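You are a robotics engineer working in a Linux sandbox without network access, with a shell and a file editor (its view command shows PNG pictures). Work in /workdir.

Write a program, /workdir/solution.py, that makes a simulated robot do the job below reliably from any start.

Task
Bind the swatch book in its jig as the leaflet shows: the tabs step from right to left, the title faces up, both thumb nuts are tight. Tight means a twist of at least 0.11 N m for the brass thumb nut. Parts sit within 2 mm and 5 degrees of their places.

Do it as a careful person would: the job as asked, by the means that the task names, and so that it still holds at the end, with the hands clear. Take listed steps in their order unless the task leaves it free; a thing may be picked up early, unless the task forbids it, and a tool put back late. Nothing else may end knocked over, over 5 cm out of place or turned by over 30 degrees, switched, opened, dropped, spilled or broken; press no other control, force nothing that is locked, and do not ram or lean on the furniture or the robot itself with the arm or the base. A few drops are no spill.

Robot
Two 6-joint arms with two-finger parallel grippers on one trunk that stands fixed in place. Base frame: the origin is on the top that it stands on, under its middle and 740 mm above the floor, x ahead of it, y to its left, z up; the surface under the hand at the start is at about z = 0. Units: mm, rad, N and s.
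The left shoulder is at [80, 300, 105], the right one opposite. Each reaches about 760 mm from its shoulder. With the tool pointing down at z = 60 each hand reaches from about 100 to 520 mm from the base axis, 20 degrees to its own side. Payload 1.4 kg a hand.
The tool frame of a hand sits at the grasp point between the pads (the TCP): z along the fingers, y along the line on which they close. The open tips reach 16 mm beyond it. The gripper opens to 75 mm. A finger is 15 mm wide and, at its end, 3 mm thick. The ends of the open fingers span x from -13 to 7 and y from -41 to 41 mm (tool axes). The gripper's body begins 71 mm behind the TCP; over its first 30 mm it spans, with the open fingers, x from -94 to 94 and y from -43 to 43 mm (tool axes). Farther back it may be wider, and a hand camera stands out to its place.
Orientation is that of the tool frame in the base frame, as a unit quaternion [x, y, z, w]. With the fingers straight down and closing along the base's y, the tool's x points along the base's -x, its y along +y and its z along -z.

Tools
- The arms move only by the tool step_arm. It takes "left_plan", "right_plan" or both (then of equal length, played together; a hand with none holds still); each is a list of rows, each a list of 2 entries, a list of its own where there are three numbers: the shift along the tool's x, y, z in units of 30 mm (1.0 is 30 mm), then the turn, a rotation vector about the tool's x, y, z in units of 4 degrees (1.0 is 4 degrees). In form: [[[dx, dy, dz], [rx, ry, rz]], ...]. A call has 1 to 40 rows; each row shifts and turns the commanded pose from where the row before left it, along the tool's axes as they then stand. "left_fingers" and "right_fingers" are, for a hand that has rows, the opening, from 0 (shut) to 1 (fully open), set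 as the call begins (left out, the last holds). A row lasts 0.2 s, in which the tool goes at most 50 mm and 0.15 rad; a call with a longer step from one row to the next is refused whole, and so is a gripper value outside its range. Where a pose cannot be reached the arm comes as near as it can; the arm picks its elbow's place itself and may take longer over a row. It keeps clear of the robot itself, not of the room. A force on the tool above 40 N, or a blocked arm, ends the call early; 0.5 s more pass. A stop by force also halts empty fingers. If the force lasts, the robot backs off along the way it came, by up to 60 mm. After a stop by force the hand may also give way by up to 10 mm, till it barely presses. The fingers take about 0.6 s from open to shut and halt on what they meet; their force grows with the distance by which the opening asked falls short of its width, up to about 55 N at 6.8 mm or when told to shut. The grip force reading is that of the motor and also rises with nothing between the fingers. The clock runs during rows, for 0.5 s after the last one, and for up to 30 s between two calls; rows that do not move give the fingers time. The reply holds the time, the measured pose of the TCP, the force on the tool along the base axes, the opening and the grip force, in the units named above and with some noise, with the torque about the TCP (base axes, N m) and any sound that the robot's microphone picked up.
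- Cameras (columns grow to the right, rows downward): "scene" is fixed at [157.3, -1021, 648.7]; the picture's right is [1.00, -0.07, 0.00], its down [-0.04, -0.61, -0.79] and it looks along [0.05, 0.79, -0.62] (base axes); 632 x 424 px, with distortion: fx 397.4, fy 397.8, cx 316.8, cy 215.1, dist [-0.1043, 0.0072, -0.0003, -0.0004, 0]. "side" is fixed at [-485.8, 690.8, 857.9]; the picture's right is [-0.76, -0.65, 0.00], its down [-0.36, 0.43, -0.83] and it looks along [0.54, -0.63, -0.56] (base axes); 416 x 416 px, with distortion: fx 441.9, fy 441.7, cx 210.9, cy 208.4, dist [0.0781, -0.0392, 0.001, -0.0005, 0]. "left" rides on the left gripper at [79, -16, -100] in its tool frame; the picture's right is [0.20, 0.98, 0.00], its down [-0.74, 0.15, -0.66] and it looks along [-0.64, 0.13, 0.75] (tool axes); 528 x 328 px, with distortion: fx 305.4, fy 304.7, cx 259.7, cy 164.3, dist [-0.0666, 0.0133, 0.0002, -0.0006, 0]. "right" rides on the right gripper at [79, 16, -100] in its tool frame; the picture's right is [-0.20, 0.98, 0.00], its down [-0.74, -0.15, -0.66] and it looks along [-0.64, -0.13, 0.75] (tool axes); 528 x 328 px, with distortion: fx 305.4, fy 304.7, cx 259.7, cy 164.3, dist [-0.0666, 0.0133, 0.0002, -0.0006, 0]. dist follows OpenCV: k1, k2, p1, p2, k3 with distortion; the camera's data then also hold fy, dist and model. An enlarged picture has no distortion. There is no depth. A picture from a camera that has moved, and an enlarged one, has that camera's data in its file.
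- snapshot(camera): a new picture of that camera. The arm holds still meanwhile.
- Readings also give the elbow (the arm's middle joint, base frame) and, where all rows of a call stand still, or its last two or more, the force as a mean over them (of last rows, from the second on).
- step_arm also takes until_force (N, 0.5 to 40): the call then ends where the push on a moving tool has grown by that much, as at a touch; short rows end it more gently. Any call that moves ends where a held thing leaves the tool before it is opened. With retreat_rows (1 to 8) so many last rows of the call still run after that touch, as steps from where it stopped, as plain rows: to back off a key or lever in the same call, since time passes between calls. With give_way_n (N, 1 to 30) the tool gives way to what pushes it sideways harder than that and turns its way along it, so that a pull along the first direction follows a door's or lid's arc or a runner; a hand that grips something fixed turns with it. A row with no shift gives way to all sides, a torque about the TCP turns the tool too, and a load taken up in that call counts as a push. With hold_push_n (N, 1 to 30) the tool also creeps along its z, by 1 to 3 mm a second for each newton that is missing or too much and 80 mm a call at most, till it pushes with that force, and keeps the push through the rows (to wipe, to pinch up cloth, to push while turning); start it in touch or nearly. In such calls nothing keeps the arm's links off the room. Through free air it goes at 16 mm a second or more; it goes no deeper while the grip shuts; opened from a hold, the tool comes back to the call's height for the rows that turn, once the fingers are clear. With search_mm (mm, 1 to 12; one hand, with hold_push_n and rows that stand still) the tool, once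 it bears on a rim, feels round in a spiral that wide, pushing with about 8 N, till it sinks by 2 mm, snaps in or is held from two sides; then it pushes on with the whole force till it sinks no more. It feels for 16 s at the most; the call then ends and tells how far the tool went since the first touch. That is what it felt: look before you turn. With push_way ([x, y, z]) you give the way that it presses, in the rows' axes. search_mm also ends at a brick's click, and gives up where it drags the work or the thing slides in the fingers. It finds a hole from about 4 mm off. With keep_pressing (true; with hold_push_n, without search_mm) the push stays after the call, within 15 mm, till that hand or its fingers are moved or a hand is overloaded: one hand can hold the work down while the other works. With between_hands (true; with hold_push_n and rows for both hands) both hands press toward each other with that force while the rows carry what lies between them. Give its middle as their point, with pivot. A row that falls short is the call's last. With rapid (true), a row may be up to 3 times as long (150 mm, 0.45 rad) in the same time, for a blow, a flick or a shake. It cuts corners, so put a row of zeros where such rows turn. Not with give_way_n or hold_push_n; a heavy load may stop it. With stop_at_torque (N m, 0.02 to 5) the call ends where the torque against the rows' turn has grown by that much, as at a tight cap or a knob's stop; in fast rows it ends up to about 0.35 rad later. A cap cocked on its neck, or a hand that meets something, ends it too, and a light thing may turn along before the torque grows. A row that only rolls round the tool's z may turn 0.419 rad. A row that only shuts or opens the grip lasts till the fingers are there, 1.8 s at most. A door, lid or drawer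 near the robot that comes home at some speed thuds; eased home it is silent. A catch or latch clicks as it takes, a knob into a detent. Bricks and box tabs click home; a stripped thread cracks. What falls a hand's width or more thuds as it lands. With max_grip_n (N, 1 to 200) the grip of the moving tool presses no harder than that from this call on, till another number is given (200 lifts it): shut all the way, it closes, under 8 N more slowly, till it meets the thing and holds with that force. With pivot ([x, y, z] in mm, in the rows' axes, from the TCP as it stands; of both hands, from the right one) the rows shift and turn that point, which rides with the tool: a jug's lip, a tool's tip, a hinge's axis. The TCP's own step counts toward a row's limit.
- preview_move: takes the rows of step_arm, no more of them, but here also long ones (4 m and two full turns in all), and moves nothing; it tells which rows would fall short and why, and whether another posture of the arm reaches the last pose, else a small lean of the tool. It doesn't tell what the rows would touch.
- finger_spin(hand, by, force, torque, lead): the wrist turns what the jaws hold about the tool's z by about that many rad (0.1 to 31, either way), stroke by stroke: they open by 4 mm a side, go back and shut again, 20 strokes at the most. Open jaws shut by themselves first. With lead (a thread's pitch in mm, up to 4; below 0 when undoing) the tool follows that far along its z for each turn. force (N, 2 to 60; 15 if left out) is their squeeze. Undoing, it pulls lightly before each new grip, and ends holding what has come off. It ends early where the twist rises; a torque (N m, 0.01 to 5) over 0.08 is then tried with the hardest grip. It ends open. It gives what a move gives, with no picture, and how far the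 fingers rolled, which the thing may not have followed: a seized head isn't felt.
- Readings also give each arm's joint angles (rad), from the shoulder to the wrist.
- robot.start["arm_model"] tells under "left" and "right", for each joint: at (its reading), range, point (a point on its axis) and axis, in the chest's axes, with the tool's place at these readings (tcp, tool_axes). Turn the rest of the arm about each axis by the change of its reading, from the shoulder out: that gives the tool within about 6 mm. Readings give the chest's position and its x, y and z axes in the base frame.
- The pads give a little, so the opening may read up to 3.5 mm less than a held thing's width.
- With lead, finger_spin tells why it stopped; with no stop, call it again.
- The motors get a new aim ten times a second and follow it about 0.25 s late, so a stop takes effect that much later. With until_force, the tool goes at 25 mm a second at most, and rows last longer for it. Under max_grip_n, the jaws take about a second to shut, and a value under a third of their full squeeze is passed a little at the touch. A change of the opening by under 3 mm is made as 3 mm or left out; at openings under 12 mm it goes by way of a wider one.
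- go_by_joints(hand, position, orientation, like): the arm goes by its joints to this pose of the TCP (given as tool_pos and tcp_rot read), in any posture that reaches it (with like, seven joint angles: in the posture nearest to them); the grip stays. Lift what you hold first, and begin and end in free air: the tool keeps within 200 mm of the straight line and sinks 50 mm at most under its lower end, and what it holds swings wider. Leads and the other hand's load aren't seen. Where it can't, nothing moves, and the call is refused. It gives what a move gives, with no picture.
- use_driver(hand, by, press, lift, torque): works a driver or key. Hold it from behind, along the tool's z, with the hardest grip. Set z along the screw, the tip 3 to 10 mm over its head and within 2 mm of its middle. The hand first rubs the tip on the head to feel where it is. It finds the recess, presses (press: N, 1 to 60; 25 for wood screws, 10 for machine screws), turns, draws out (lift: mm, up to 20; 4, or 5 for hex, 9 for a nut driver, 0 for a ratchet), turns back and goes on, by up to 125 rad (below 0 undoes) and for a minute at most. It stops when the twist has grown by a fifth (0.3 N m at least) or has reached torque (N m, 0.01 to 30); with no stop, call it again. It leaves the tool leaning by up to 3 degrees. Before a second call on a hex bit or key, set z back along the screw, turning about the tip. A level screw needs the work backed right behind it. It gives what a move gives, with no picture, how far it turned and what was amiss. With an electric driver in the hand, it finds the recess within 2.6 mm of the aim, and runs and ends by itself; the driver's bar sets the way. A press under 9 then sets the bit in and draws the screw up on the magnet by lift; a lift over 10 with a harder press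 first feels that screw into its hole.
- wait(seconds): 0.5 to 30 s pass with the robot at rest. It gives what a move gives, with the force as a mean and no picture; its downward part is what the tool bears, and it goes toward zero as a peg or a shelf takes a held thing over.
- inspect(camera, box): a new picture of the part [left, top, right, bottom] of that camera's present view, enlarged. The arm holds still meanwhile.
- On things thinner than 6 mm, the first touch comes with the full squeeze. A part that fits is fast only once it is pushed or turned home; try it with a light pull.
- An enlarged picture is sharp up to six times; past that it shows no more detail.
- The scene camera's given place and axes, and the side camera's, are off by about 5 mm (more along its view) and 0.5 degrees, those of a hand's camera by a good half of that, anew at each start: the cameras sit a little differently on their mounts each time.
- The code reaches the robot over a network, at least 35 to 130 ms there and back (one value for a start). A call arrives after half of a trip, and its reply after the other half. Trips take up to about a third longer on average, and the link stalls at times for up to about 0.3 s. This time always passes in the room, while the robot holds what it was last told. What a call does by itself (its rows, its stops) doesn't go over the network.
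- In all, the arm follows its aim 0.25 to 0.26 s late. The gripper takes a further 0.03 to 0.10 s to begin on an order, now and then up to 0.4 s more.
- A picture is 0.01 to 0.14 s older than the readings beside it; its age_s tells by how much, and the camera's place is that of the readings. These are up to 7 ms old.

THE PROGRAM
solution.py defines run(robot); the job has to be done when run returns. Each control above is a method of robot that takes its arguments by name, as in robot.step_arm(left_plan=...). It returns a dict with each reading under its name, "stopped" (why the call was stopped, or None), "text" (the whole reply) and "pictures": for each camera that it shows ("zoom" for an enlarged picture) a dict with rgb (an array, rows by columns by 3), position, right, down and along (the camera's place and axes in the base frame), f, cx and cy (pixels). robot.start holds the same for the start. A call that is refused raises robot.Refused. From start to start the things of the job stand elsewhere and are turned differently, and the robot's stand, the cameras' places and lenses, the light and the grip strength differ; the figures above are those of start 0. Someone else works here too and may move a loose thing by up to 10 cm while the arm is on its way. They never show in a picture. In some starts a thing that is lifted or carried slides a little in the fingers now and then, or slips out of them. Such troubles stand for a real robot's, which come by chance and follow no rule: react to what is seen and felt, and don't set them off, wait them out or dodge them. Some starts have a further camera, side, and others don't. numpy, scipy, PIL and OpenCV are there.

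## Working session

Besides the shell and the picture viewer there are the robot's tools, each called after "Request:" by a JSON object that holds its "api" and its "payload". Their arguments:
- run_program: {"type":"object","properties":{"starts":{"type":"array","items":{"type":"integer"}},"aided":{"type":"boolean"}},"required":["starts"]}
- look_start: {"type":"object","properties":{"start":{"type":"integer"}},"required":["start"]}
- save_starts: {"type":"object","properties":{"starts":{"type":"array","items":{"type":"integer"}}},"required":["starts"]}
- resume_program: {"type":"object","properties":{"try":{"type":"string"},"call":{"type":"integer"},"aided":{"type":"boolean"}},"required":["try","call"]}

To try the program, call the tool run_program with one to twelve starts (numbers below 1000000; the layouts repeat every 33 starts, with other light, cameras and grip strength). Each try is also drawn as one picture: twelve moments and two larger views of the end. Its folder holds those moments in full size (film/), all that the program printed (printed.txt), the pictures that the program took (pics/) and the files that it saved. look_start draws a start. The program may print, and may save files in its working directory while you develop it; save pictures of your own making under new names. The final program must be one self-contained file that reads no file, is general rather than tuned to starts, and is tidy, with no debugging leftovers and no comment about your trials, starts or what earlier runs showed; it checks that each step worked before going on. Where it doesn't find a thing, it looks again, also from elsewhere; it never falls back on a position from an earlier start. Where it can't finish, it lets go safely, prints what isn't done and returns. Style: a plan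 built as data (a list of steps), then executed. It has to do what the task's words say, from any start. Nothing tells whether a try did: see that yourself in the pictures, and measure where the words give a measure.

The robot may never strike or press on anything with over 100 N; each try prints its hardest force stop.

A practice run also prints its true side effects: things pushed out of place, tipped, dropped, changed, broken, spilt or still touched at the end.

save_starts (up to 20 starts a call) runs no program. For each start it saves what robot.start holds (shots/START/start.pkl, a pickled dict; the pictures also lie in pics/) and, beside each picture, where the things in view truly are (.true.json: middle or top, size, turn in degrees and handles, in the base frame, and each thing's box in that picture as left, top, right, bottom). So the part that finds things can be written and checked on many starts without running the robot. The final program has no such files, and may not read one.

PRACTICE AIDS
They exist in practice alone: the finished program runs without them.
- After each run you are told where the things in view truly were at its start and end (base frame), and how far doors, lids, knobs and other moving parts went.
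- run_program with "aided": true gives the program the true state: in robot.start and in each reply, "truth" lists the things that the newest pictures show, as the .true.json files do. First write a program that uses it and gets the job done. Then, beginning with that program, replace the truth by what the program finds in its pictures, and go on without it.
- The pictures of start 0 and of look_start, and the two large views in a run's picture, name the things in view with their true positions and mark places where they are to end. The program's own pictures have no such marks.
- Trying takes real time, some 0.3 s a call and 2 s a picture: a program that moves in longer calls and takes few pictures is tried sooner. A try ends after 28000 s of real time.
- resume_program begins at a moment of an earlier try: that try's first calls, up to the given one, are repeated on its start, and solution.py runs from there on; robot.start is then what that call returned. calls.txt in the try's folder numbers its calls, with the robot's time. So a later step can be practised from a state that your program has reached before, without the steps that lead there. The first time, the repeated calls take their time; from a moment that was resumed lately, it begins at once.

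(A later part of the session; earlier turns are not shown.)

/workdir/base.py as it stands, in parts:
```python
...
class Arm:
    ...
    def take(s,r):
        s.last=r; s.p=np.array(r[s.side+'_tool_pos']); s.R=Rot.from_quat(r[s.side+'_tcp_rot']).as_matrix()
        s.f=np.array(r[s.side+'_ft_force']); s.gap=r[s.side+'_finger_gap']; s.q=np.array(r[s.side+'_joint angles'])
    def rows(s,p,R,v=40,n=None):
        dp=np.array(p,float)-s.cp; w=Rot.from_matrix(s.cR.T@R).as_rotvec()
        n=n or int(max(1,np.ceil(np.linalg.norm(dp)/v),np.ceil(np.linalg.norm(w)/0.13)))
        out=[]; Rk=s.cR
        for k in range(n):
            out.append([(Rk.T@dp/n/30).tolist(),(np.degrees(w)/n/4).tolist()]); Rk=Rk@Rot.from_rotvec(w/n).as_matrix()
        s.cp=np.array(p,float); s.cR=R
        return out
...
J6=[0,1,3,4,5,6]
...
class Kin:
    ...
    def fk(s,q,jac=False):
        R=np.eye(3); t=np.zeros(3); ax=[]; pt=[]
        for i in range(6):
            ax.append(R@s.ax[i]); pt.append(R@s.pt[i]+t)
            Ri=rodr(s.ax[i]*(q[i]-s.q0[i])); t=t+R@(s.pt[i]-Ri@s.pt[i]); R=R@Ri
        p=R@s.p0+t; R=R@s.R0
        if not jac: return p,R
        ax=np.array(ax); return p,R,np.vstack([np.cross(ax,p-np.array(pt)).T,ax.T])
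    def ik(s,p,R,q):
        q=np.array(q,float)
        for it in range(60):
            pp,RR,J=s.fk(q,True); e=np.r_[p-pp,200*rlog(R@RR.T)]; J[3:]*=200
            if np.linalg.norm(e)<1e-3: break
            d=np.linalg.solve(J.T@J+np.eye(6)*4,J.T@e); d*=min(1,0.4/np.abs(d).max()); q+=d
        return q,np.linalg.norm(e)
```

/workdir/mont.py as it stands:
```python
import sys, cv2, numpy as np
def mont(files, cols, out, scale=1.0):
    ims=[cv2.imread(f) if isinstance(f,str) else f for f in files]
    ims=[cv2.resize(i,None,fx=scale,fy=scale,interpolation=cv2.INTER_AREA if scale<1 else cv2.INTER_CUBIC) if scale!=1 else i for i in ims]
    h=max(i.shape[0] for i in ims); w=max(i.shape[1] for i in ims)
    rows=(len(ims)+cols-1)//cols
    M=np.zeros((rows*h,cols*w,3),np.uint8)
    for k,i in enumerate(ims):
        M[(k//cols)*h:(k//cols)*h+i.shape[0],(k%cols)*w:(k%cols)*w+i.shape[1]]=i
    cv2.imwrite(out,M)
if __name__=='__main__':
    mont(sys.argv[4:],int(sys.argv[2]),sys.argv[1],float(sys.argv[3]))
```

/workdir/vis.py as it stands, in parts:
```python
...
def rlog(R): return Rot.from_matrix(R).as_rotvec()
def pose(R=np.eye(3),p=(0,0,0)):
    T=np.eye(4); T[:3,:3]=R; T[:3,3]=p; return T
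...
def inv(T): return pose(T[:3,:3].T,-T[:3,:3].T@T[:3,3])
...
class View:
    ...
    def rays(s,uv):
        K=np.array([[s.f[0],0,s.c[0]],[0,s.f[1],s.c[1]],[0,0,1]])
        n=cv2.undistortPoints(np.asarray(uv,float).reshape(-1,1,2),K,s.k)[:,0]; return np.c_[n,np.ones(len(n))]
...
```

View /workdir/v/m.png

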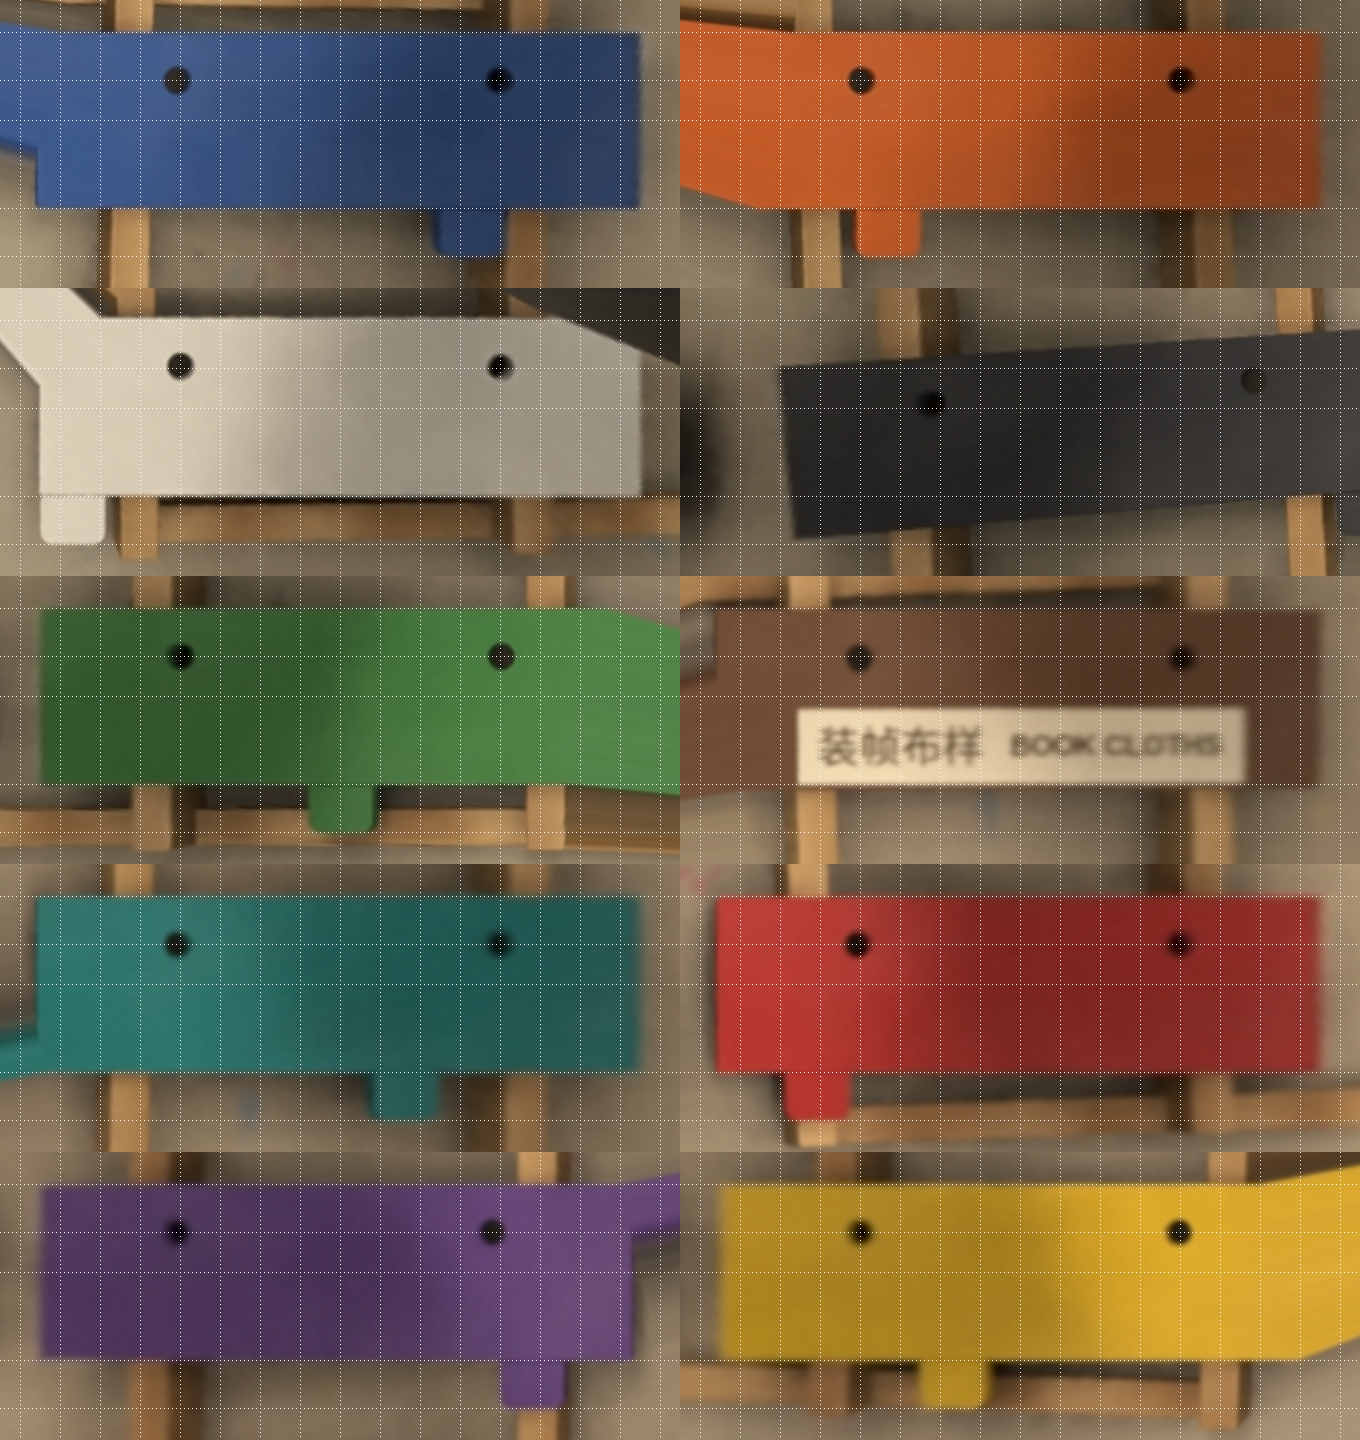

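```bash
cd /workdir; cat > s1.py <<'E'
from base import *
from vis import pose,inv,View
d=pickle.load(open('shots/0/start.pkl','rb'))
for side in ('right','left'):
    K=Kin(d,side); print(K.q0,'\n',K.pt,'\n',K.ax,'\n',K.rng)
    M=inv(pose(Rot.from_quat(d[side+'_tcp_rot']).as_matrix(),d[side+'_tool_pos']))@View(d['pictures'][side]).T
    print(M)
    for q in ([0,0.1,1.65,1.5,1.57+.7,1.57],[0,0.1,1.65,1.5,1.57-.7,1.57],[0,0.1,1.65,1.5,1.57+.7,-1.57],[0,0.1,1.65,1.5,1.57-.7,-1.57],[0,0,1.4,1.5,1.57+.7,1.57],[0,-.2,1.9,1.5,1.57+.7,1.57],[0,0.2,1.2,1.5,1.57+.7,1.57],[0,-0.2,1.5,1.5,1.57+.7,1.57],[0,0,1.5,1.5,1.57,0],[0,0,1.8,1.5,1.57,0]):
        p,R=K.fk(np.array(q)); C=pose(R,p)@M; print(q,'tcp',p,'cam',C[:3,3],'along',C[:3,2],'down',C[:3,1])
print({k:v for k,v in d['pictures']['left'].items() if k!='rgb'})
E
python3 s1.py; python3 - <<'E'
import pickle,cv2,numpy as np
from mont import mont
ims=[pickle.load(open(f'/workdir/shots/{s}/start.pkl','rb'))['pictures']['right' if s%2 else 'left']['rgb'][...,::-1] for s in range(33)]
mont(ims,5,'/workdir/v/m.png',0.6)
E
```

```text
[0.01 0.44 1.29 1.41 1.56 0.02] 
 [[  60.  -300.    64.1]
 [  80.  -299.8  105. ]
 [ 193.3 -298.6  343.5]
 [ 444.8 -295.9  362.1]
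 [ 484.  -295.6  287.9]
 [ 444.3 -295.4  252.8]] 
 [[ 0.    0.    1.  ]
 [-0.01  1.    0.  ]
 [-0.01  1.    0.  ]
 [-0.01  1.    0.  ]
 [-1.   -0.01  0.  ]
 [-0.    0.02 -1.  ]] 
 [[-2.58  3.02]
 [-1.54  2.06]
 [ 0.03  3.05]
 [-1.54  1.54]
 [ 0.03  3.11]
 [-2.06  2.06]]
[[  -0.2    -0.74   -0.64   79.06]
 [   0.98   -0.15   -0.13   16.22]
 [  -0.     -0.66    0.75 -100.27]
 [   0.      0.      0.      1.  ]]
[0, 0.1, 1.65, 1.5, 2.27, 1.57] tcp [ 333.25 -373.36  154.81] cam [ 352.12 -248.31  178.76] along [-0.15 -0.98 -0.15] down [-0.05 -0.14  0.99]
[0, 0.1, 1.65, 1.5, 0.8700000000000001, 1.57] tcp [ 339.39 -159.13  211.41] cam [ 369.27 -163.35  336.55] along [-0.24 -0.01 -0.97] down [-0.15 -0.99  0.04]
[0, 0.1, 1.65, 1.5, 2.27, -1.57] tcp [ 339.33 -440.71  211.13] cam [ 336.93 -436.66  339.76] along [ 0.02  0.01 -1.  ] down [0.16 0.99 0.01]
[0, 0.1, 1.65, 1.5, 0.8700000000000001, -1.57] tcp [ 333.23 -226.4   155.01] cam [ 319.81 -351.47  182.3 ] along [ 0.11  0.98 -0.17] down [0.26 0.14 0.96]
[0, 0, 1.4, 1.5, 2.27, 1.57] tcp [ 366.14 -373.36  246.84] cam [ 375.65 -248.31  275.81] along [-0.09 -0.98 -0.19] down [-0.38 -0.14  0.91]
[0, -0.2, 1.9, 1.5, 2.27, 1.57] tcp [ 264.79 -373.37  162.48] cam [ 282.44 -248.31  187.34] along [-0.14 -0.98 -0.15] down [-0.09 -0.14  0.99]
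[0, 0.2, 1.2, 1.5, 2.27, 1.57] tcp [ 418.6  -373.36  241.57] cam [ 428.11 -248.3   270.54] along [-0.09 -0.98 -0.19] down [-0.38 -0.14  0.91]
[0, -0.2, 1.5, 1.5, 2.27, 1.57] tcp [ 324.45 -373.36  270.75] cam [ 331.03 -248.31  300.53] along [-0.07 -0.98 -0.2 ] down [-0.47 -0.14  0.87]
[0, 0, 1.5, 1.5, 1.57, 0] tcp [ 310.47 -299.84  202.11] cam [ 218.04 -283.68  290.23] along [ 0.74 -0.13 -0.65] down [ 0.64 -0.15  0.76]
[0, 0, 1.8, 1.5, 1.57, 0] tcp [ 250.85 -299.84  141.46] cam [ 188.59 -283.68  252.96] along [ 0.52 -0.13 -0.85] down [ 0.83 -0.15  0.53]
[0.01 0.43 1.33 1.38 1.55 0.02] 
 [[ 60.  300.   64.1]
 [ 80.  299.8 105. ]
 [190.7 298.8 344.7]
 [442.7 296.4 355.7]
 [482.1 296.1 281.7]
 [442.6 295.8 246.4]] 
 [[ 0.    0.   -1.  ]
 [ 0.01  1.    0.  ]
 [ 0.01  1.    0.  ]
 [ 0.01  1.    0.  ]
 [ 1.   -0.01 -0.  ]
 [ 0.    0.02  1.  ]] 
 [[-2.58  3.02]
 [-1.54  2.06]
 [ 0.03  3.05]
 [-1.54  1.54]
 [ 0.03  3.11]
 [-2.06  2.06]]
[[  0.2   -0.74  -0.64  77.86]
 [  0.98   0.15   0.13 -16.9 ]
 [ -0.    -0.66   0.75 -98.65]
 [  0.     0.     0.     1.  ]]
[0, 0.1, 1.65, 1.5, 2.27, 1.57] tcp [333.29 373.37 154.81] cam [352.76 250.27 178.21] along [-0.15  0.98 -0.15] down [-0.05  0.14  0.99]
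[0, 0.1, 1.65, 1.5, 0.8700000000000001, 1.57] tcp [339.43 159.08 211.39] cam [369.75 163.16 334.46] along [-0.24  0.01 -0.97] down [-0.15  0.99  0.04]
[0, 0.1, 1.65, 1.5, 2.27, -1.57] tcp [339.41 440.73 211.12] cam [336.14 436.83 337.82] along [ 0.03 -0.01 -1.  ] down [ 0.16 -0.99  0.01]
[0, 0.1, 1.65, 1.5, 0.8700000000000001, -1.57] tcp [333.3  226.35 154.97] cam [319.17 349.47 181.85] along [ 0.12 -0.98 -0.17] down [ 0.26 -0.14  0.96]
[0, 0, 1.4, 1.5, 2.27, 1.57] tcp [366.17 373.37 246.86] cam [376.44 250.27 275.52] along [-0.09  0.98 -0.19] down [-0.38  0.14  0.91]
[0, -0.2, 1.9, 1.5, 2.27, 1.57] tcp [264.83 373.37 162.46] cam [283.11 250.27 186.81] along [-0.14  0.98 -0.15] down [-0.1   0.14  0.99]
[0, 0.2, 1.2, 1.5, 2.27, 1.57] tcp [418.63 373.36 241.6 ] cam [428.9  250.27 270.27] along [-0.09  0.98 -0.19] down [-0.38  0.14  0.91]
[0, -0.2, 1.5, 1.5, 2.27, 1.57] tcp [324.49 373.37 270.77] cam [331.84 250.27 300.32] along [-0.07  0.98 -0.2 ] down [-0.47  0.14  0.87]
[0, 0, 1.5, 1.5, 1.57, 0] tcp [310.52 299.84 202.11] cam [219.5  283.03 288.78] along [ 0.74  0.13 -0.66] down [0.64 0.15 0.75]
[0, 0, 1.8, 1.5, 1.57, 0] tcp [250.89 299.84 141.43] cam [189.56 283.03 251.13] along [ 0.52  0.13 -0.85] down [0.83 0.15 0.53]
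{'position': array([320.8, 277.2, 214.5]), 'right': array([-0.21,  0.98, -0.02]), 'down': array([0.74, 0.17, 0.65]), 'along': array([ 0.64,  0.13, -0.76]), 'f': 305.4, 'cx': 259.7, 'cy': 164.3, 'fy': 304.7, 'dist': array([-0.07,  0.01,  0.  , -0.  ,  0.  ]), 'model': 'radial', 'age_s': 0.047}
```

View /workdir/v/m.png

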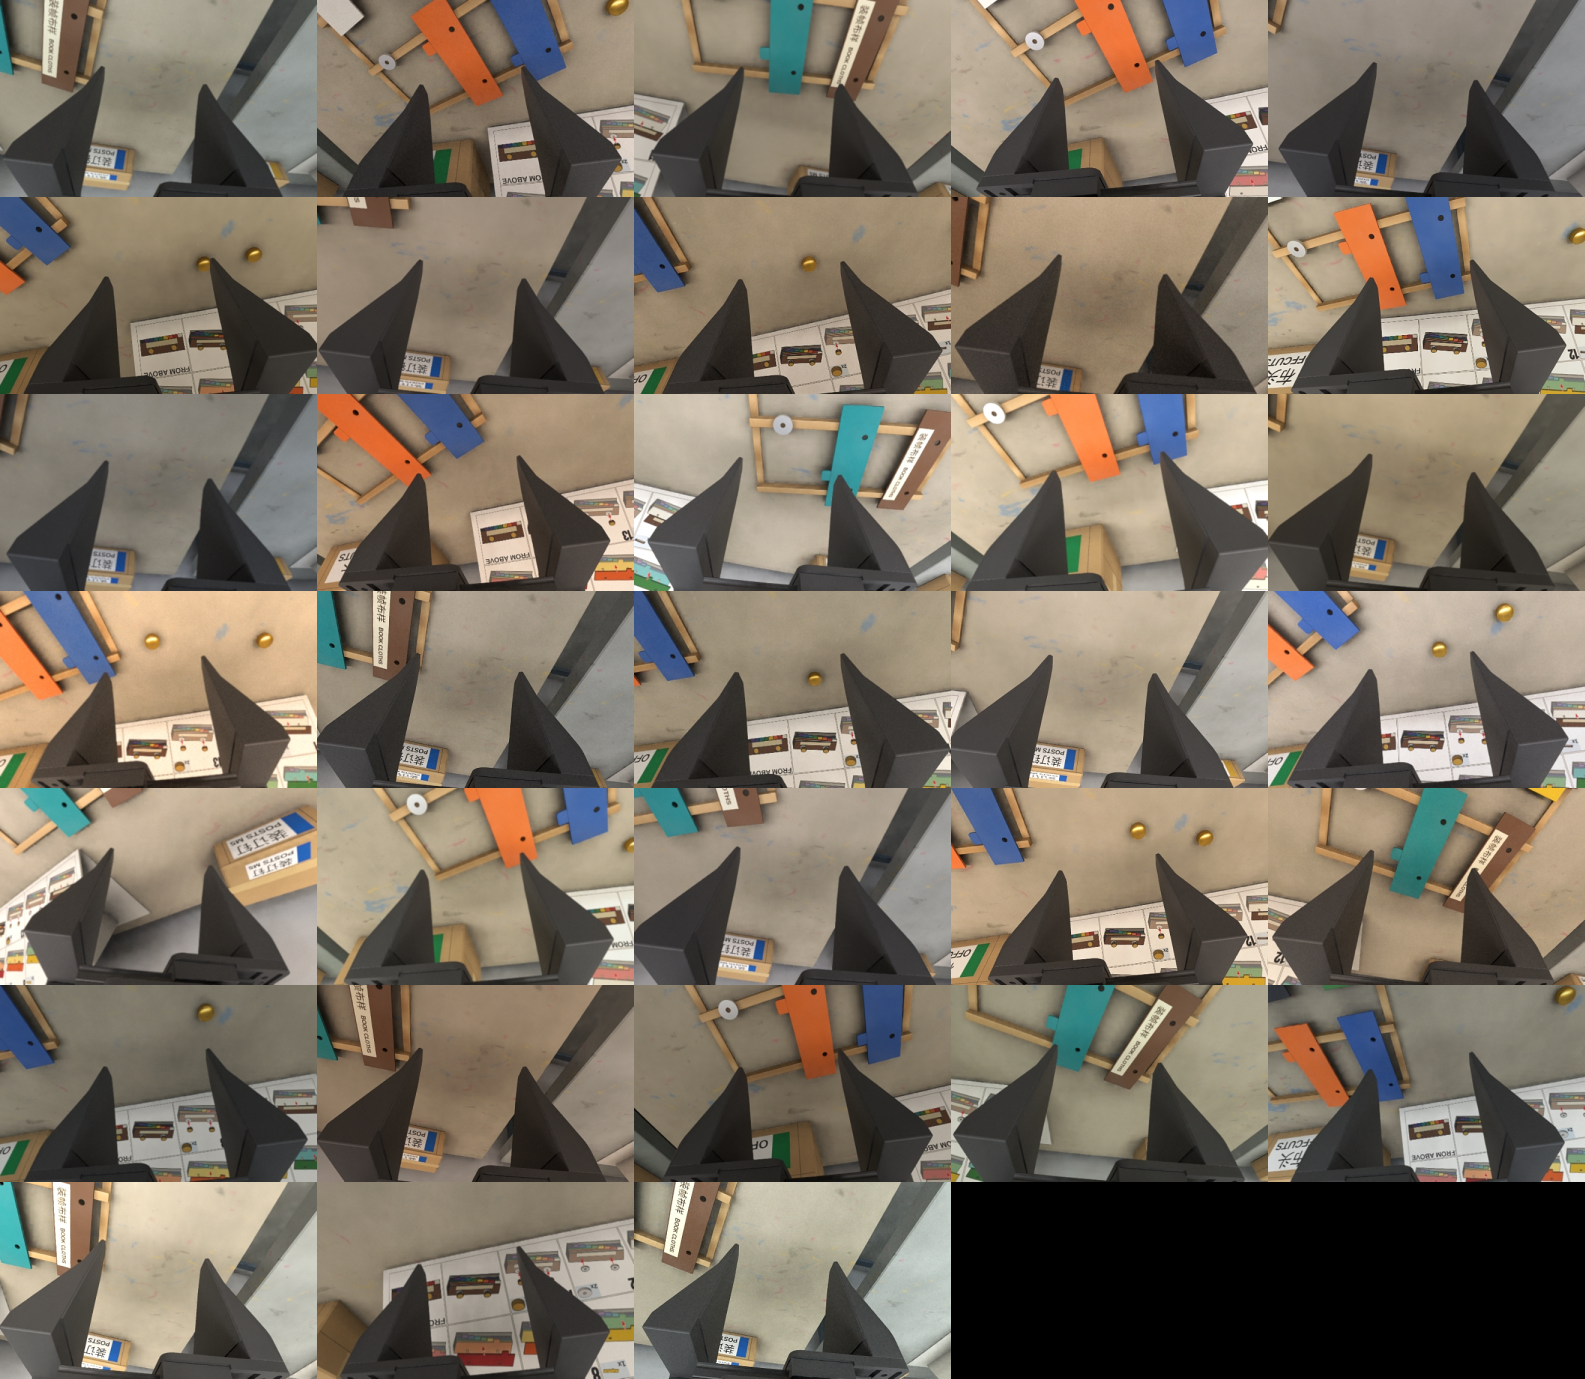

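```bash
cd /workdir; cat > e5.py <<'E'
def run(robot):
    data=[]; arms={}
    for side in ('right','left'):
        A=Arm(robot,side); K=Kin(robot.start,side); arms[side]=(A,K)
        A.cp=A.p+[0,0,10]
        A.take(robot.go_by_joints(hand=side,position=A.cp.tolist(),orientation=Rot.from_matrix(A.cR).as_quat().tolist())); A.qc,_=K.ik(A.cp,A.cR,A.q[J6])
    def goq(side,*qs,fingers=None):
        A,K=arms[side]; rows=[]
        for q in qs:
            q=np.array(q,float); n=int(np.abs(q-A.qc).max()/0.1)+1
            for k in range(n): rows+=A.rows(*K.fk(A.qc+(q-A.qc)*(k+1)/n),v=48)
            A.qc=q
        kw={} if fingers is None else {side+'_fingers':fingers}
        for i in range(0,len(rows),40):
            r=robot.step_arm(**{side+'_plan':rows[i:i+40]},**kw); A.take(r)
            if r['stopped']: print(r['stopped'])
    def snap(side,tag,zooms=()):
        a=arms[side][0]; a.take(robot.wait(seconds=0.5))
        p=robot.snapshot(camera=side)['pictures'][side]
        zs=[robot.inspect(camera=side,box=list(b))['pictures']['zoom'] for b in zooms]
        data.append(dict(tag=tag,side=side,pic=p,zooms=zs,p=a.p,R=a.R,q=a.q,cp=a.cp,cR=a.cR,gap=a.gap))
    for side in arms: goq(side,[0,0,1.55,1.5,1.57,0]); goq(side,[-.3,-.1,1.6,1.5,2.27,-1.57],fingers=0)
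    for side in arms:
        for az in (1.4,0.8,0.2,-0.4,-1.0):
            goq(side,[az,-.1,1.6,1.5,2.27,-1.57]); snap(side,'survey')
        goq(side,[-1.3,-.1,1.6,1.5,2.27,-1.57])
        for f in (0,0.3,0.6,1):
            goq(side,[-1.3,-.1,1.6,1.5,2.27,-1.57],[-1.3,-.1,1.6,1.5,2.27,-1.57],fingers=f)
            snap(side,'finger',[(140,60,380,209)])
        goq(side,[-.5,-.1,1.6,1.5,2.27,-1.57])
    pickle.dump((data,robot.start),open('e5.pkl','wb'))
E
cat base.py e5.py > solution.py
```

```text
(no output)
```

Request:
{"api": "run_program", "payload": {"starts": [0,1,8,15,20,31], "aided": true}}

```text
start 0: the program ran to its end; ended at 76 s after 72 calls; force stops 0; side effects: none; picture: runs/009_start0/film.png
truly, at the start (base frame, mm): black swatch board middle [169.0, -523.0, 14.0], turned -177.0 degrees; purple swatch board middle [241.0, 141.0, 14.0], turned 169.0 degrees; blue swatch board middle [349.0, -447.0, 14.0], turned 2.0 degrees; teal swatch board middle [415.0, 94.0, 14.0], turned -10.0 degrees; green swatch board middle [169.0, -437.0, 14.0], turned -179.0 degrees; yellow swatch board middle [257.0, 226.0, 14.0], turned 171.0 degrees; orange swatch board middle [350.0, -533.0, 14.0], turned -1.0 degrees; red swatch board middle [221.0, 45.0, 14.0], turned -13.0 degrees; white swatch board middle [171.0, -621.0, 14.0], turned 0.0 degrees; brown front cover middle [433.0, 184.0, 14.0], turned -13.0 degrees; silver washer middle [350.0, 25.0, 14.0], turned -101.0 degrees; silver washer middle [301.0, -613.0, 14.0], turned -89.0 degrees; brass thumb nut middle [517.0, -100.0, 6.0], turned -174.0 degrees; brass thumb nut middle [510.0, -355.0, 6.0], turned -109.0 degrees; back cover middle [264.0, -220.0, 30.0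], turned -90.0 degrees; slatted rest middle [328.0, 118.0, 6.0], turned -101.0 degrees
truly, at the end (base frame, mm): black swatch board middle [169.0, -523.0, 14.0], turned -177.0 degrees; purple swatch board middle [241.0, 141.0, 14.0], turned 169.0 degrees; blue swatch board middle [349.0, -447.0, 14.0], turned 2.0 degrees; teal swatch board middle [415.0, 94.0, 14.0], turned -10.0 degrees; green swatch board middle [169.0, -437.0, 14.0], turned -179.0 degrees; yellow swatch board middle [257.0, 226.0, 14.0], turned 171.0 degrees; orange swatch board middle [350.0, -533.0, 14.0], turned -1.0 degrees; red swatch board middle [221.0, 45.0, 14.0], turned -13.0 degrees; white swatch board middle [171.0, -621.0, 14.0], turned 0.0 degrees; brown front cover middle [433.0, 184.0, 14.0], turned -13.0 degrees; silver washer middle [350.0, 25.0, 14.0], turned -101.0 degrees; silver washer middle [301.0, -613.0, 14.0], turned -89.0 degrees; brass thumb nut middle [517.0, -100.0, 6.0], turned -174.0 degrees; brass thumb nut middle [510.0, -355.0, 6.0], turned -109.0 degrees; slatted rest middle [260.0, -528.0, 6.0], turned -89.0 degrees; green furniture middle [220.0, 675.0, 6.0], turned -2.0 degrees

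start 1: the program ran to its end; ended at 73 s after 72 calls; force stops 0; side effects: none; picture: runs/009_start1/film.png
truly, at the start (base frame, mm): black swatch board middle [252.0, -369.0, 14.0], turned -159.0 degrees; purple swatch board middle [254.0, 300.0, 14.0], turned 164.0 degrees; blue swatch board middle [399.0, -241.0, 14.0], turned 20.0 degrees; teal swatch board middle [425.0, 240.0, 14.0], turned -15.0 degrees; green swatch board middle [225.0, -287.0, 14.0], turned -161.0 degrees; yellow swatch board middle [277.0, 383.0, 14.0], turned 166.0 degrees; orange swatch board middle [426.0, -322.0, 14.0], turned 17.0 degrees; red swatch board middle [228.0, 206.0, 14.0], turned -18.0 degrees; white swatch board middle [284.0, -461.0, 14.0], turned 18.0 degrees; brown front cover middle [449.0, 329.0, 14.0], turned -18.0 degrees; silver washer middle [405.0, -414.0, 14.0], turned -71.0 degrees; brass thumb nut middle [408.0, -68.0, 6.0], turned 165.0 degrees; brass thumb nut middle [397.0, -136.0, 6.0], turned 108.0 degrees; slatted rest middle [340.0, 270.0, 6.0], turned -106.0 degrees; slatted rest middle [340.0, -345.0, 6.0], turned -71.0 degrees; leaflet middle [653.0, -97.0, 133.0], turned -88.0 degrees
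truly, at the end (base frame, mm): black swatch board middle [252.0, -369.0, 14.0], turned -159.0 degrees; purple swatch board middle [254.0, 300.0, 14.0], turned 164.0 degrees; blue swatch board middle [399.0, -241.0, 14.0], turned 20.0 degrees; teal swatch board middle [425.0, 240.0, 14.0], turned -15.0 degrees; green swatch board middle [225.0, -287.0, 14.0], turned -161.0 degrees; yellow swatch board middle [277.0, 383.0, 14.0], turned 166.0 degrees; orange swatch board middle [426.0, -322.0, 14.0], turned 17.0 degrees; red swatch board middle [228.0, 206.0, 14.0], turned -18.0 degrees; white swatch board middle [284.0, -461.0, 14.0], turned 18.0 degrees; brown front cover middle [449.0, 329.0, 14.0], turned -18.0 degrees; silver washer middle [355.0, 177.0, 14.0], turned -106.0 degrees; silver washer middle [405.0, -414.0, 14.0], turned -71.0 degrees; brass thumb nut middle [408.0, -68.0, 6.0], turned 165.0 degrees; brass thumb nut middle [397.0, -136.0, 6.0], turned 108.0 degrees; slatted rest middle [340.0, -345.0, 6.0], turned -71.0 degrees; slatted rest middle [340.0, 270.0, 6.0], turned -106.0 degrees

start 8: the program ran to its end; ended at 77 s after 72 calls; force stops 0; side effects: none; picture: runs/009_start8/film.png
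truly, at the start (base frame, mm): black swatch board middle [133.0, -565.0, 14.0], turned -158.0 degrees; purple swatch board middle [228.0, 81.0, 14.0], turned 165.0 degrees; blue swatch board middle [278.0, -435.0, 14.0], turned 21.0 degrees; teal swatch board middle [399.0, 21.0, 14.0], turned -14.0 degrees; green swatch board middle [104.0, -484.0, 14.0], turned -160.0 degrees; yellow swatch board middle [251.0, 164.0, 14.0], turned 167.0 degrees; orange swatch board middle [307.0, -516.0, 14.0], turned 18.0 degrees; red swatch board middle [202.0, -14.0, 14.0], turned -17.0 degrees; white swatch board middle [166.0, -657.0, 14.0], turned 19.0 degrees; brown front cover middle [423.0, 110.0, 14.0], turned -17.0 degrees; silver washer middle [329.0, -43.0, 14.0], turned -105.0 degrees; silver washer middle [287.0, -608.0, 14.0], turned -70.0 degrees; brass thumb nut middle [394.0, -208.0, 6.0], turned -68.0 degrees; brass thumb nut middle [343.0, -215.0, 6.0], turned 136.0 degrees; back cover middle [264.0, -220.0, 30.0], turned -90.0 degrees; leaflet middle [645.0, -231.0, 133.0], turned -91.0 degrees
truly, at the end (base frame, mm): black swatch board middle [133.0, -565.0, 14.0], turned -158.0 degrees; purple swatch board middle [228.0, 81.0, 14.0], turned 165.0 degrees; blue swatch board middle [278.0, -435.0, 14.0], turned 21.0 degrees; teal swatch board middle [399.0, 21.0, 14.0], turned -14.0 degrees; green swatch board middle [104.0, -484.0, 14.0], turned -160.0 degrees; yellow swatch board middle [251.0, 164.0, 14.0], turned 167.0 degrees; orange swatch board middle [307.0, -516.0, 14.0], turned 18.0 degrees; red swatch board middle [202.0, -14.0, 14.0], turned -17.0 degrees; white swatch board middle [166.0, -657.0, 14.0], turned 19.0 degrees; brown front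 cover middle [423.0, 110.0, 14.0], turned -17.0 degrees; silver washer middle [287.0, -608.0, 14.0], turned -70.0 degrees; brass thumb nut middle [394.0, -208.0, 6.0], turned -68.0 degrees; brass thumb nut middle [343.0, -215.0, 6.0], turned 136.0 degrees; slatted rest middle [220.0, -540.0, 6.0], turned -70.0 degrees; green furniture middle [220.0, 675.0, 6.0], turned -2.0 degrees; beech reglet middle [405.0, 820.0, 6.0], turned -92.0 degrees

start 15: the program ran to its end; ended at 72 s after 72 calls; force stops 0; side effects: none; picture: runs/009_start15/film.png
truly, at the start (base frame, mm): black swatch board middle [218.0, -491.0, 14.0], turned -169.0 degrees; purple swatch board middle [178.0, 133.0, 14.0], turned 171.0 degrees; blue swatch board middle [385.0, -391.0, 14.0], turned 10.0 degrees; teal swatch board middle [354.0, 93.0, 14.0], turned -8.0 degrees; green swatch board middle [205.0, -406.0, 14.0], turned -171.0 degrees; yellow swatch board middle [191.0, 218.0, 14.0], turned 173.0 degrees; orange swatch board middle [397.0, -476.0, 14.0], turned 7.0 degrees; red swatch board middle [163.0, 36.0, 14.0], turned -11.0 degrees; white swatch board middle [232.0, -588.0, 14.0], turned 8.0 degrees; brown front cover middle [368.0, 184.0, 14.0], turned -11.0 degrees; silver washer middle [292.0, 22.0, 14.0], turned -99.0 degrees; silver washer middle [360.0, -563.0, 14.0], turned -81.0 degrees; brass thumb nut middle [443.0, -142.0, 6.0], turned 36.0 degrees; brass thumb nut middle [417.0, -293.0, 6.0], turned -166.0 degrees; back cover middle [264.0, -220.0, 30.0], turned -90.0 degrees; slatted rest middle [308.0, -484.0, 6.0], turned -81.0 degrees
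truly, at the end (base frame, mm): black swatch board middle [218.0, -491.0, 14.0], turned -169.0 degrees; purple swatch board middle [178.0, 133.0, 14.0], turned 171.0 degrees; blue swatch board middle [385.0, -391.0, 14.0], turned 10.0 degrees; teal swatch board middle [354.0, 93.0, 14.0], turned -8.0 degrees; green swatch board middle [205.0, -406.0, 14.0], turned -171.0 degrees; yellow swatch board middle [191.0, 218.0, 14.0], turned 173.0 degrees; orange swatch board middle [397.0, -476.0, 14.0], turned 7.0 degrees; red swatch board middle [163.0, 36.0, 14.0], turned -11.0 degrees; white swatch board middle [232.0, -588.0, 14.0], turned 8.0 degrees; brown front cover middle [368.0, 184.0, 14.0], turned -11.0 degrees; silver washer middle [292.0, 22.0, 14.0], turned -99.0 degrees; silver washer middle [360.0, -563.0, 14.0], turned -81.0 degrees; brass thumb nut middle [417.0, -293.0, 6.0], turned -166.0 degrees; slatted rest middle [308.0, -484.0, 6.0], turned -81.0 degrees; green furniture middle [220.0, 675.0, 6.0], turned -2.0 degrees; brass rule middle [350.0, 825.0, 12.0], turned -88.0 degrees

start 20: the program ran to its end; ended at 73 s after 72 calls; force stops 0; side effects: none; picture: runs/009_start20/film.png
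truly, at the start (base frame, mm): black swatch board middle [527.0, -463.0, 14.0], turned -129.0 degrees; purple swatch board middle [165.0, 20.0, 14.0], turned -139.0 degrees; blue swatch board middle [591.0, -278.0, 14.0], turned 50.0 degrees; teal swatch board middle [308.0, 129.0, 14.0], turned 42.0 degrees; green swatch board middle [463.0, -406.0, 14.0], turned -131.0 degrees; yellow swatch board middle [108.0, 84.0, 14.0], turned -137.0 degrees; orange swatch board middle [655.0, -335.0, 14.0], turned 47.0 degrees; red swatch board middle [229.0, -54.0, 14.0], turned 39.0 degrees; white swatch board middle [601.0, -527.0, 14.0], turned 48.0 degrees; brown front cover middle [248.0, 198.0, 14.0], turned 39.0 degrees; silver washer middle [323.0, 36.0, 14.0], turned -49.0 degrees; silver washer middle [683.0, -426.0, 14.0], turned -41.0 degrees; brass thumb nut middle [443.0, -98.0, 6.0], turned -34.0 degrees; brass thumb nut middle [495.0, -199.0, 6.0], turned -99.0 degrees; binding post carton middle [339.0, 453.0, 30.0], turned -48.0 degrees; slatted rest middle [236.0, 74.0, 6.0], turned -49.0 degrees
truly, at the end (base frame, mm): black swatch board middle [527.0, -463.0, 14.0], turned -129.0 degrees; purple swatch board middle [165.0, 20.0, 14.0], turned -139.0 degrees; blue swatch board middle [591.0, -278.0, 14.0], turned 50.0 degrees; teal swatch board middle [308.0, 129.0, 14.0], turned 42.0 degrees; green swatch board middle [463.0, -406.0, 14.0], turned -131.0 degrees; yellow swatch board middle [108.0, 84.0, 14.0], turned -137.0 degrees; orange swatch board middle [655.0, -335.0, 14.0], turned 47.0 degrees; red swatch board middle [229.0, -54.0, 14.0], turned 39.0 degrees; white swatch board middle [601.0, -527.0, 14.0], turned 48.0 degrees; brown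 front cover middle [248.0, 198.0, 14.0], turned 39.0 degrees; silver washer middle [323.0, 36.0, 14.0], turned -49.0 degrees; silver washer middle [683.0, -426.0, 14.0], turned -41.0 degrees; brass thumb nut middle [443.0, -98.0, 6.0], turned -34.0 degrees; brass thumb nut middle [495.0, -199.0, 6.0], turned -99.0 degrees; binding post carton middle [339.0, 453.0, 30.0], turned -48.0 degrees; spare type carton middle [88.0, 697.0, 25.0], turned -49.0 degrees

start 31: the program ran to its end; ended at 73 s after 72 calls; force stops 0; side effects: none; picture: runs/009_start31/film.png
truly, at the start (base frame, mm): black swatch board middle [43.0, -544.0, 14.0], turned -170.0 degrees; purple swatch board middle [171.0, 35.0, 14.0], turned -171.0 degrees; blue swatch board middle [211.0, -445.0, 14.0], turned 9.0 degrees; teal swatch board middle [351.0, 51.0, 14.0], turned 10.0 degrees; green swatch board middle [31.0, -459.0, 14.0], turned -172.0 degrees; yellow swatch board middle [158.0, 120.0, 14.0], turned -169.0 degrees; orange swatch board middle [222.0, -530.0, 14.0], turned 6.0 degrees; red swatch board middle [186.0, -62.0, 14.0], turned 7.0 degrees; white swatch board middle [57.0, -641.0, 14.0], turned 7.0 degrees; brown front cover middle [337.0, 142.0, 14.0], turned 7.0 degrees; silver washer middle [314.0, -35.0, 14.0], turned -81.0 degrees; silver washer middle [185.0, -616.0, 14.0], turned -82.0 degrees; brass thumb nut middle [350.0, -159.0, 6.0], turned 72.0 degrees; brass thumb nut middle [300.0, -202.0, 6.0], turned -115.0 degrees; leaflet middle [549.0, -221.0, 133.0], turned -90.0 degrees; binding post carton middle [610.0, 230.0, 30.0], turned -93.0 degrees
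truly, at the end (base frame, mm): black swatch board middle [43.0, -544.0, 14.0], turned -170.0 degrees; purple swatch board middle [171.0, 35.0, 14.0], turned -171.0 degrees; blue swatch board middle [211.0, -445.0, 14.0], turned 9.0 degrees; teal swatch board middle [351.0, 51.0, 14.0], turned 10.0 degrees; green swatch board middle [31.0, -459.0, 14.0], turned -172.0 degrees; yellow swatch board middle [158.0, 120.0, 14.0], turned -169.0 degrees; orange swatch board middle [222.0, -530.0, 14.0], turned 6.0 degrees; red swatch board middle [186.0, -62.0, 14.0], turned 7.0 degrees; white swatch board middle [57.0, -641.0, 14.0], turned 7.0 degrees; brown front cover middle [337.0, 142.0, 14.0], turned 7.0 degrees; silver washer middle [314.0, -35.0, 14.0], turned -81.0 degrees; silver washer middle [185.0, -616.0, 14.0], turned -82.0 degrees; brass thumb nut middle [350.0, -159.0, 6.0], turned 72.0 degrees; brass thumb nut middle [300.0, -202.0, 6.0], turned -115.0 degrees; slatted rest middle [133.0, -537.0, 6.0], turned -82.0 degrees; green furniture middle [120.0, 675.0, 6.0], turned -2.0 degrees
```

```bash
cd /workdir; python3 - <<'E'
import pickle,cv2,numpy as np
from mont import mont
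d,_=pickle.load(open('/workdir/runs/009_start0/e5.pkl','rb'))
ims=[x['pic']['rgb'][...,::-1] for x in d if x['tag']=='survey']+[x['pic']['rgb'][...,::-1] for x in d if x['tag']=='finger'][:4]+[x['zooms'][0]['rgb'][...,::-1] for x in d if x['tag']=='finger'][:4]
print([x['gap'] for x in d])
mont(ims,3,'/workdir/v/m.png')
E
```

```text
[0.0, 0.0, 0.0, 0.0, 0.0, 0.0, 22.0, 44.8, 75.2, 0.0, 0.0, 0.0, 0.0, 0.0, 0.0, 22.0, 44.8, 75.2]
```

View /workdir/v/m.png

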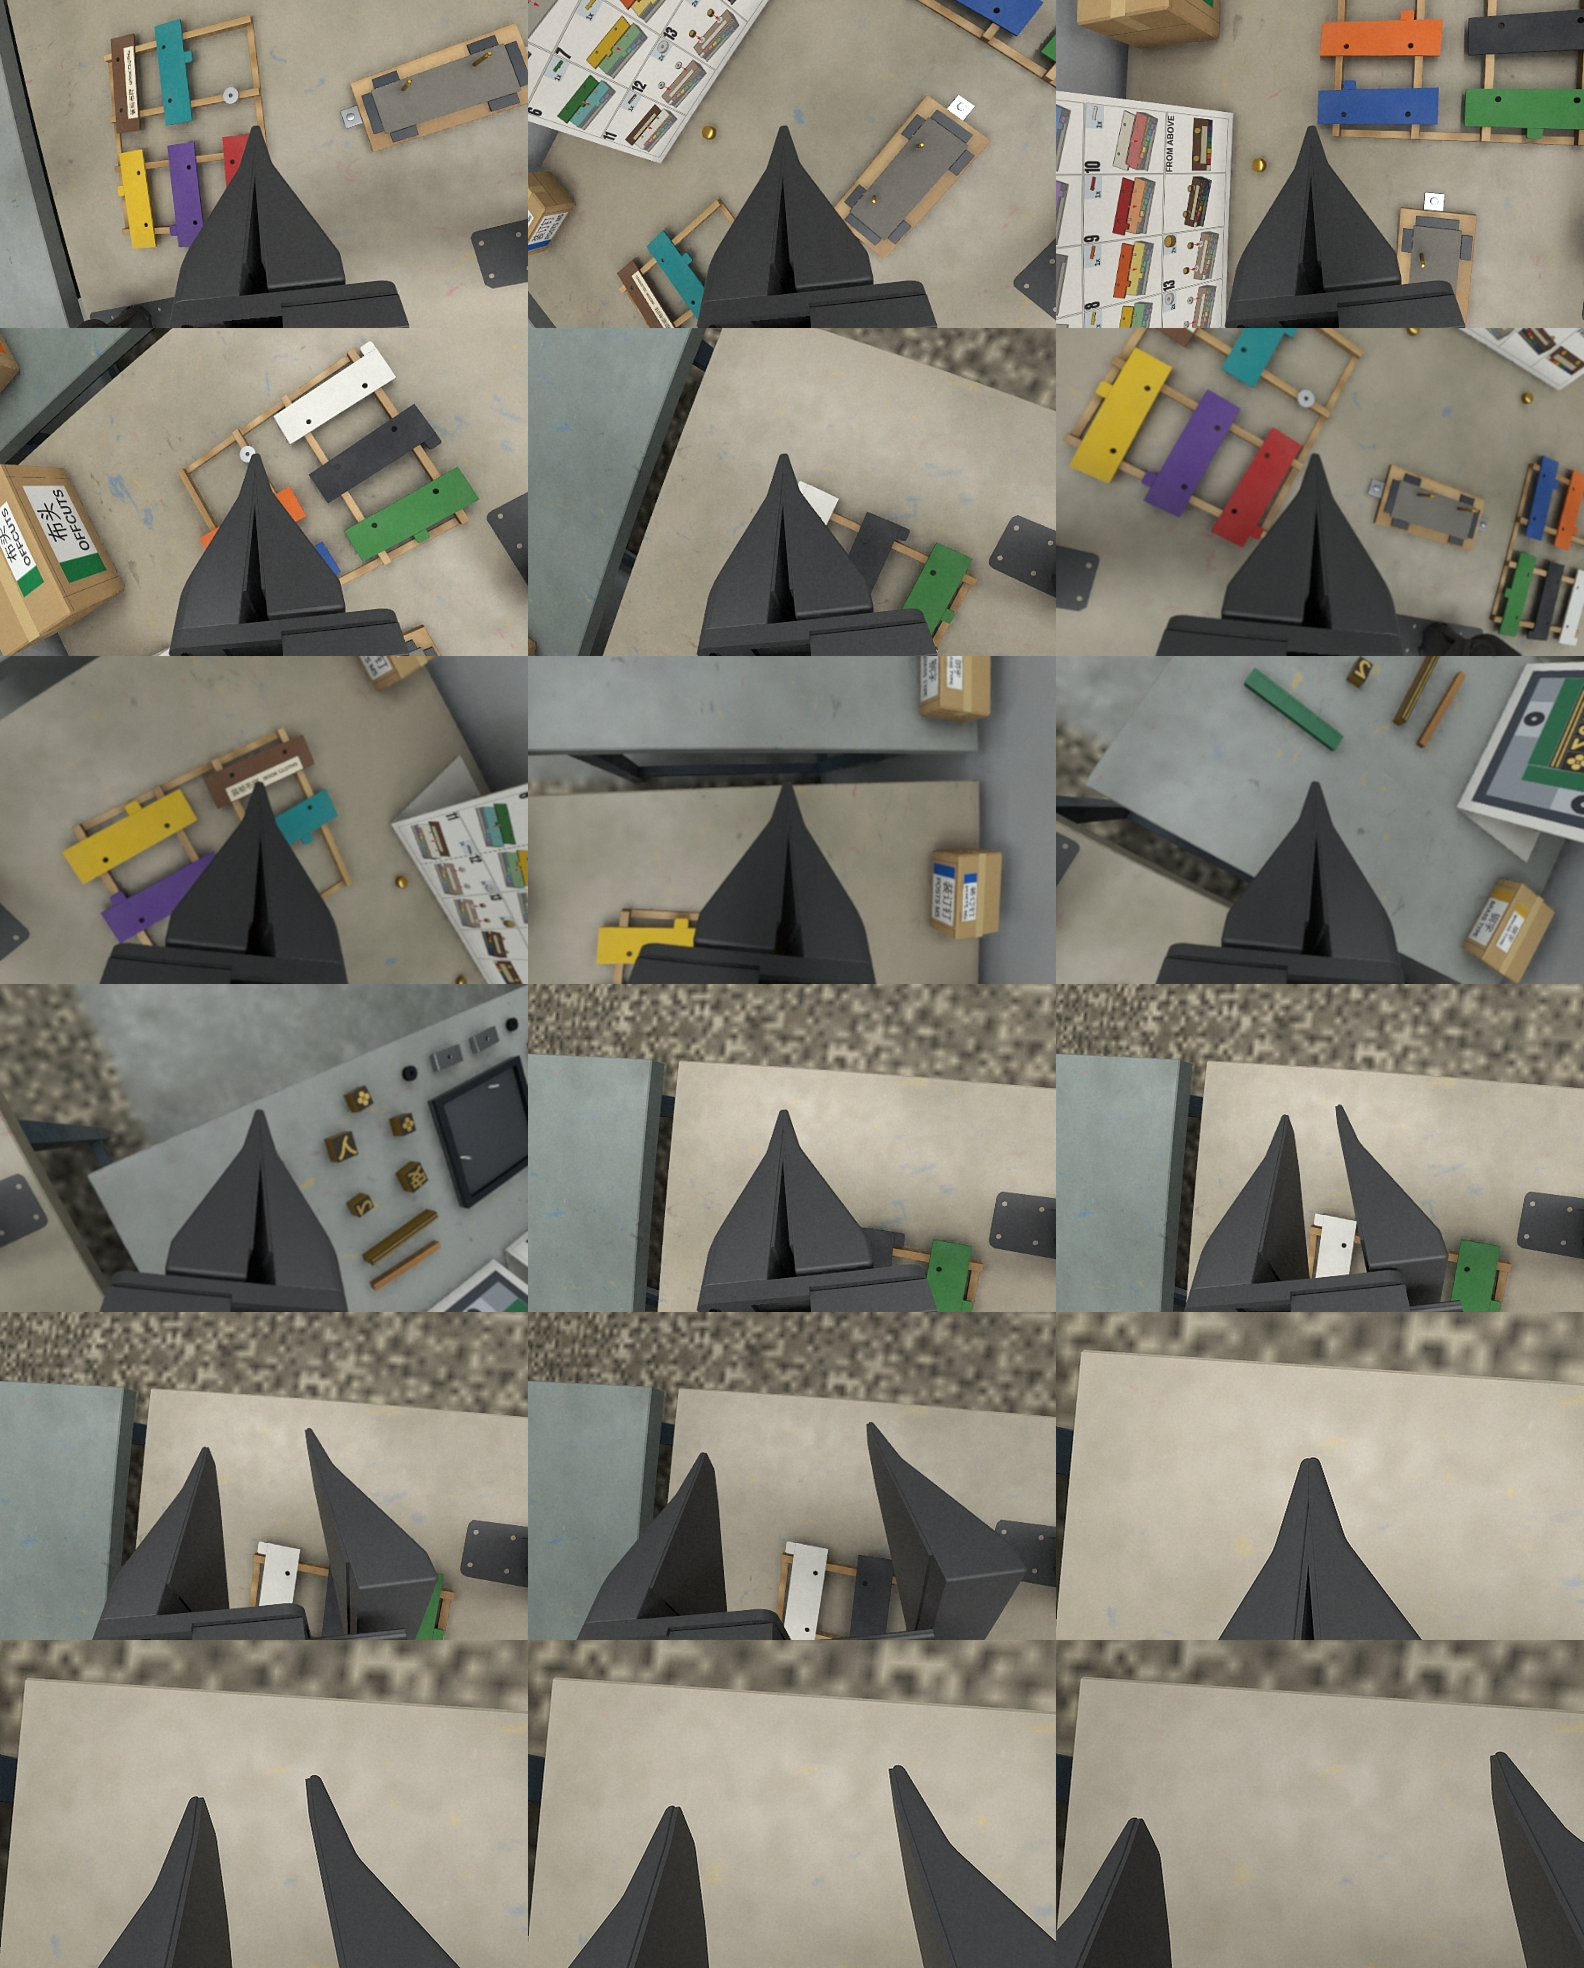

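```bash
cd /workdir; cat > f1.py <<'E'
from vis import *
from mont import mont
from scipy.optimize import least_squares
d,_=pickle.load(open('runs/009_start0/e5.pkl','rb'))
F=[x for x in d if x['tag']=='finger']
def mount(x): return inv(pose(x['R'],x['p']))@View(x['pic']).T
for x in d[::3]: print(x['side'],mount(x)[:3,3],np.degrees(rlog(mount(x)[:3,:3])))
def tri(pa,pb,s,zoom):
    O=[];Dr=[]
    for x,uv in ((F[1],pa),(F[3],pb)):
        v=View(x['zooms'][0] if zoom else x['pic']); M=inv(pose(x['R'],x['p']))@v.T
        r=M[:3,:3]@v.rays([uv])[0]; O.append(M[:3,3]-[0,s*x['gap']/2,0]); Dr.append(r/np.linalg.norm(r))
    A=sum(np.eye(3)-np.outer(r,r) for r in Dr); return np.linalg.solve(A,sum((np.eye(3)-np.outer(r,r))@o for r,o in zip(Dr,O)))
for n,pa,pb,s,z in (('Ltip',(197,158),(82,178),-1,1),('Lknee',(153,250),(30,272),-1,1),('Lback',(217,197),(104,214),-1,1),('Rtip',(314,136),(443,113),1,1),('Rknee',(358,218),(494,190),1,1),('Lbase',(142,256),(50,275),-1,0),('Rsh',(362,240),(456,215),1,0),('Rbase',(390,270),(495,258),1,0),('Lin',(252,292),(200,298),-1,0)):
    print(n,tri(pa,pb,s,z))
ims=[cv2.resize(F[i]['zooms'][0]['rgb'][100:260,a:a+130,::-1],None,fx=3,fy=3,interpolation=cv2.INTER_CUBIC) for i,a in ((1,140),(1,260),(3,20),(3,390))]
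mont([np.clip(i*1.7,0,255).astype(np.uint8) for i in ims],4,'v/m.png')
E
python3 f1.py
```

```text
right [  78.93   16.24 -100.45] [-29.52 -36.4   96.71]
right [  78.86   16.01 -100.34] [-29.57 -36.35  96.68]
right [  78.89   16.49 -100.45] [-29.53 -36.34  96.68]
left [ 78.06 -16.91 -98.25] [-34.38 -27.95  74.6 ]
left [ 78.06 -16.7  -98.77] [-34.32 -27.89  74.57]
left [ 77.98 -16.72 -98.58] [-34.38 -27.92  74.57]
Ltip [ 0.28 -3.57 18.98]
Lknee [ -5.62 -12.61  -2.91]
Lback [-8.88 -1.25 16.27]
Rtip [ 2.83  0.55 16.02]
Rknee [-6.59  6.84 -0.12]
Lbase [ 20.31 -13.55 -61.  ]
Rsh [  5.17  18.65 -50.13]
Rbase [  1.19  24.26 -59.83]
Lin [-61.27  -5.17 -30.87]
```

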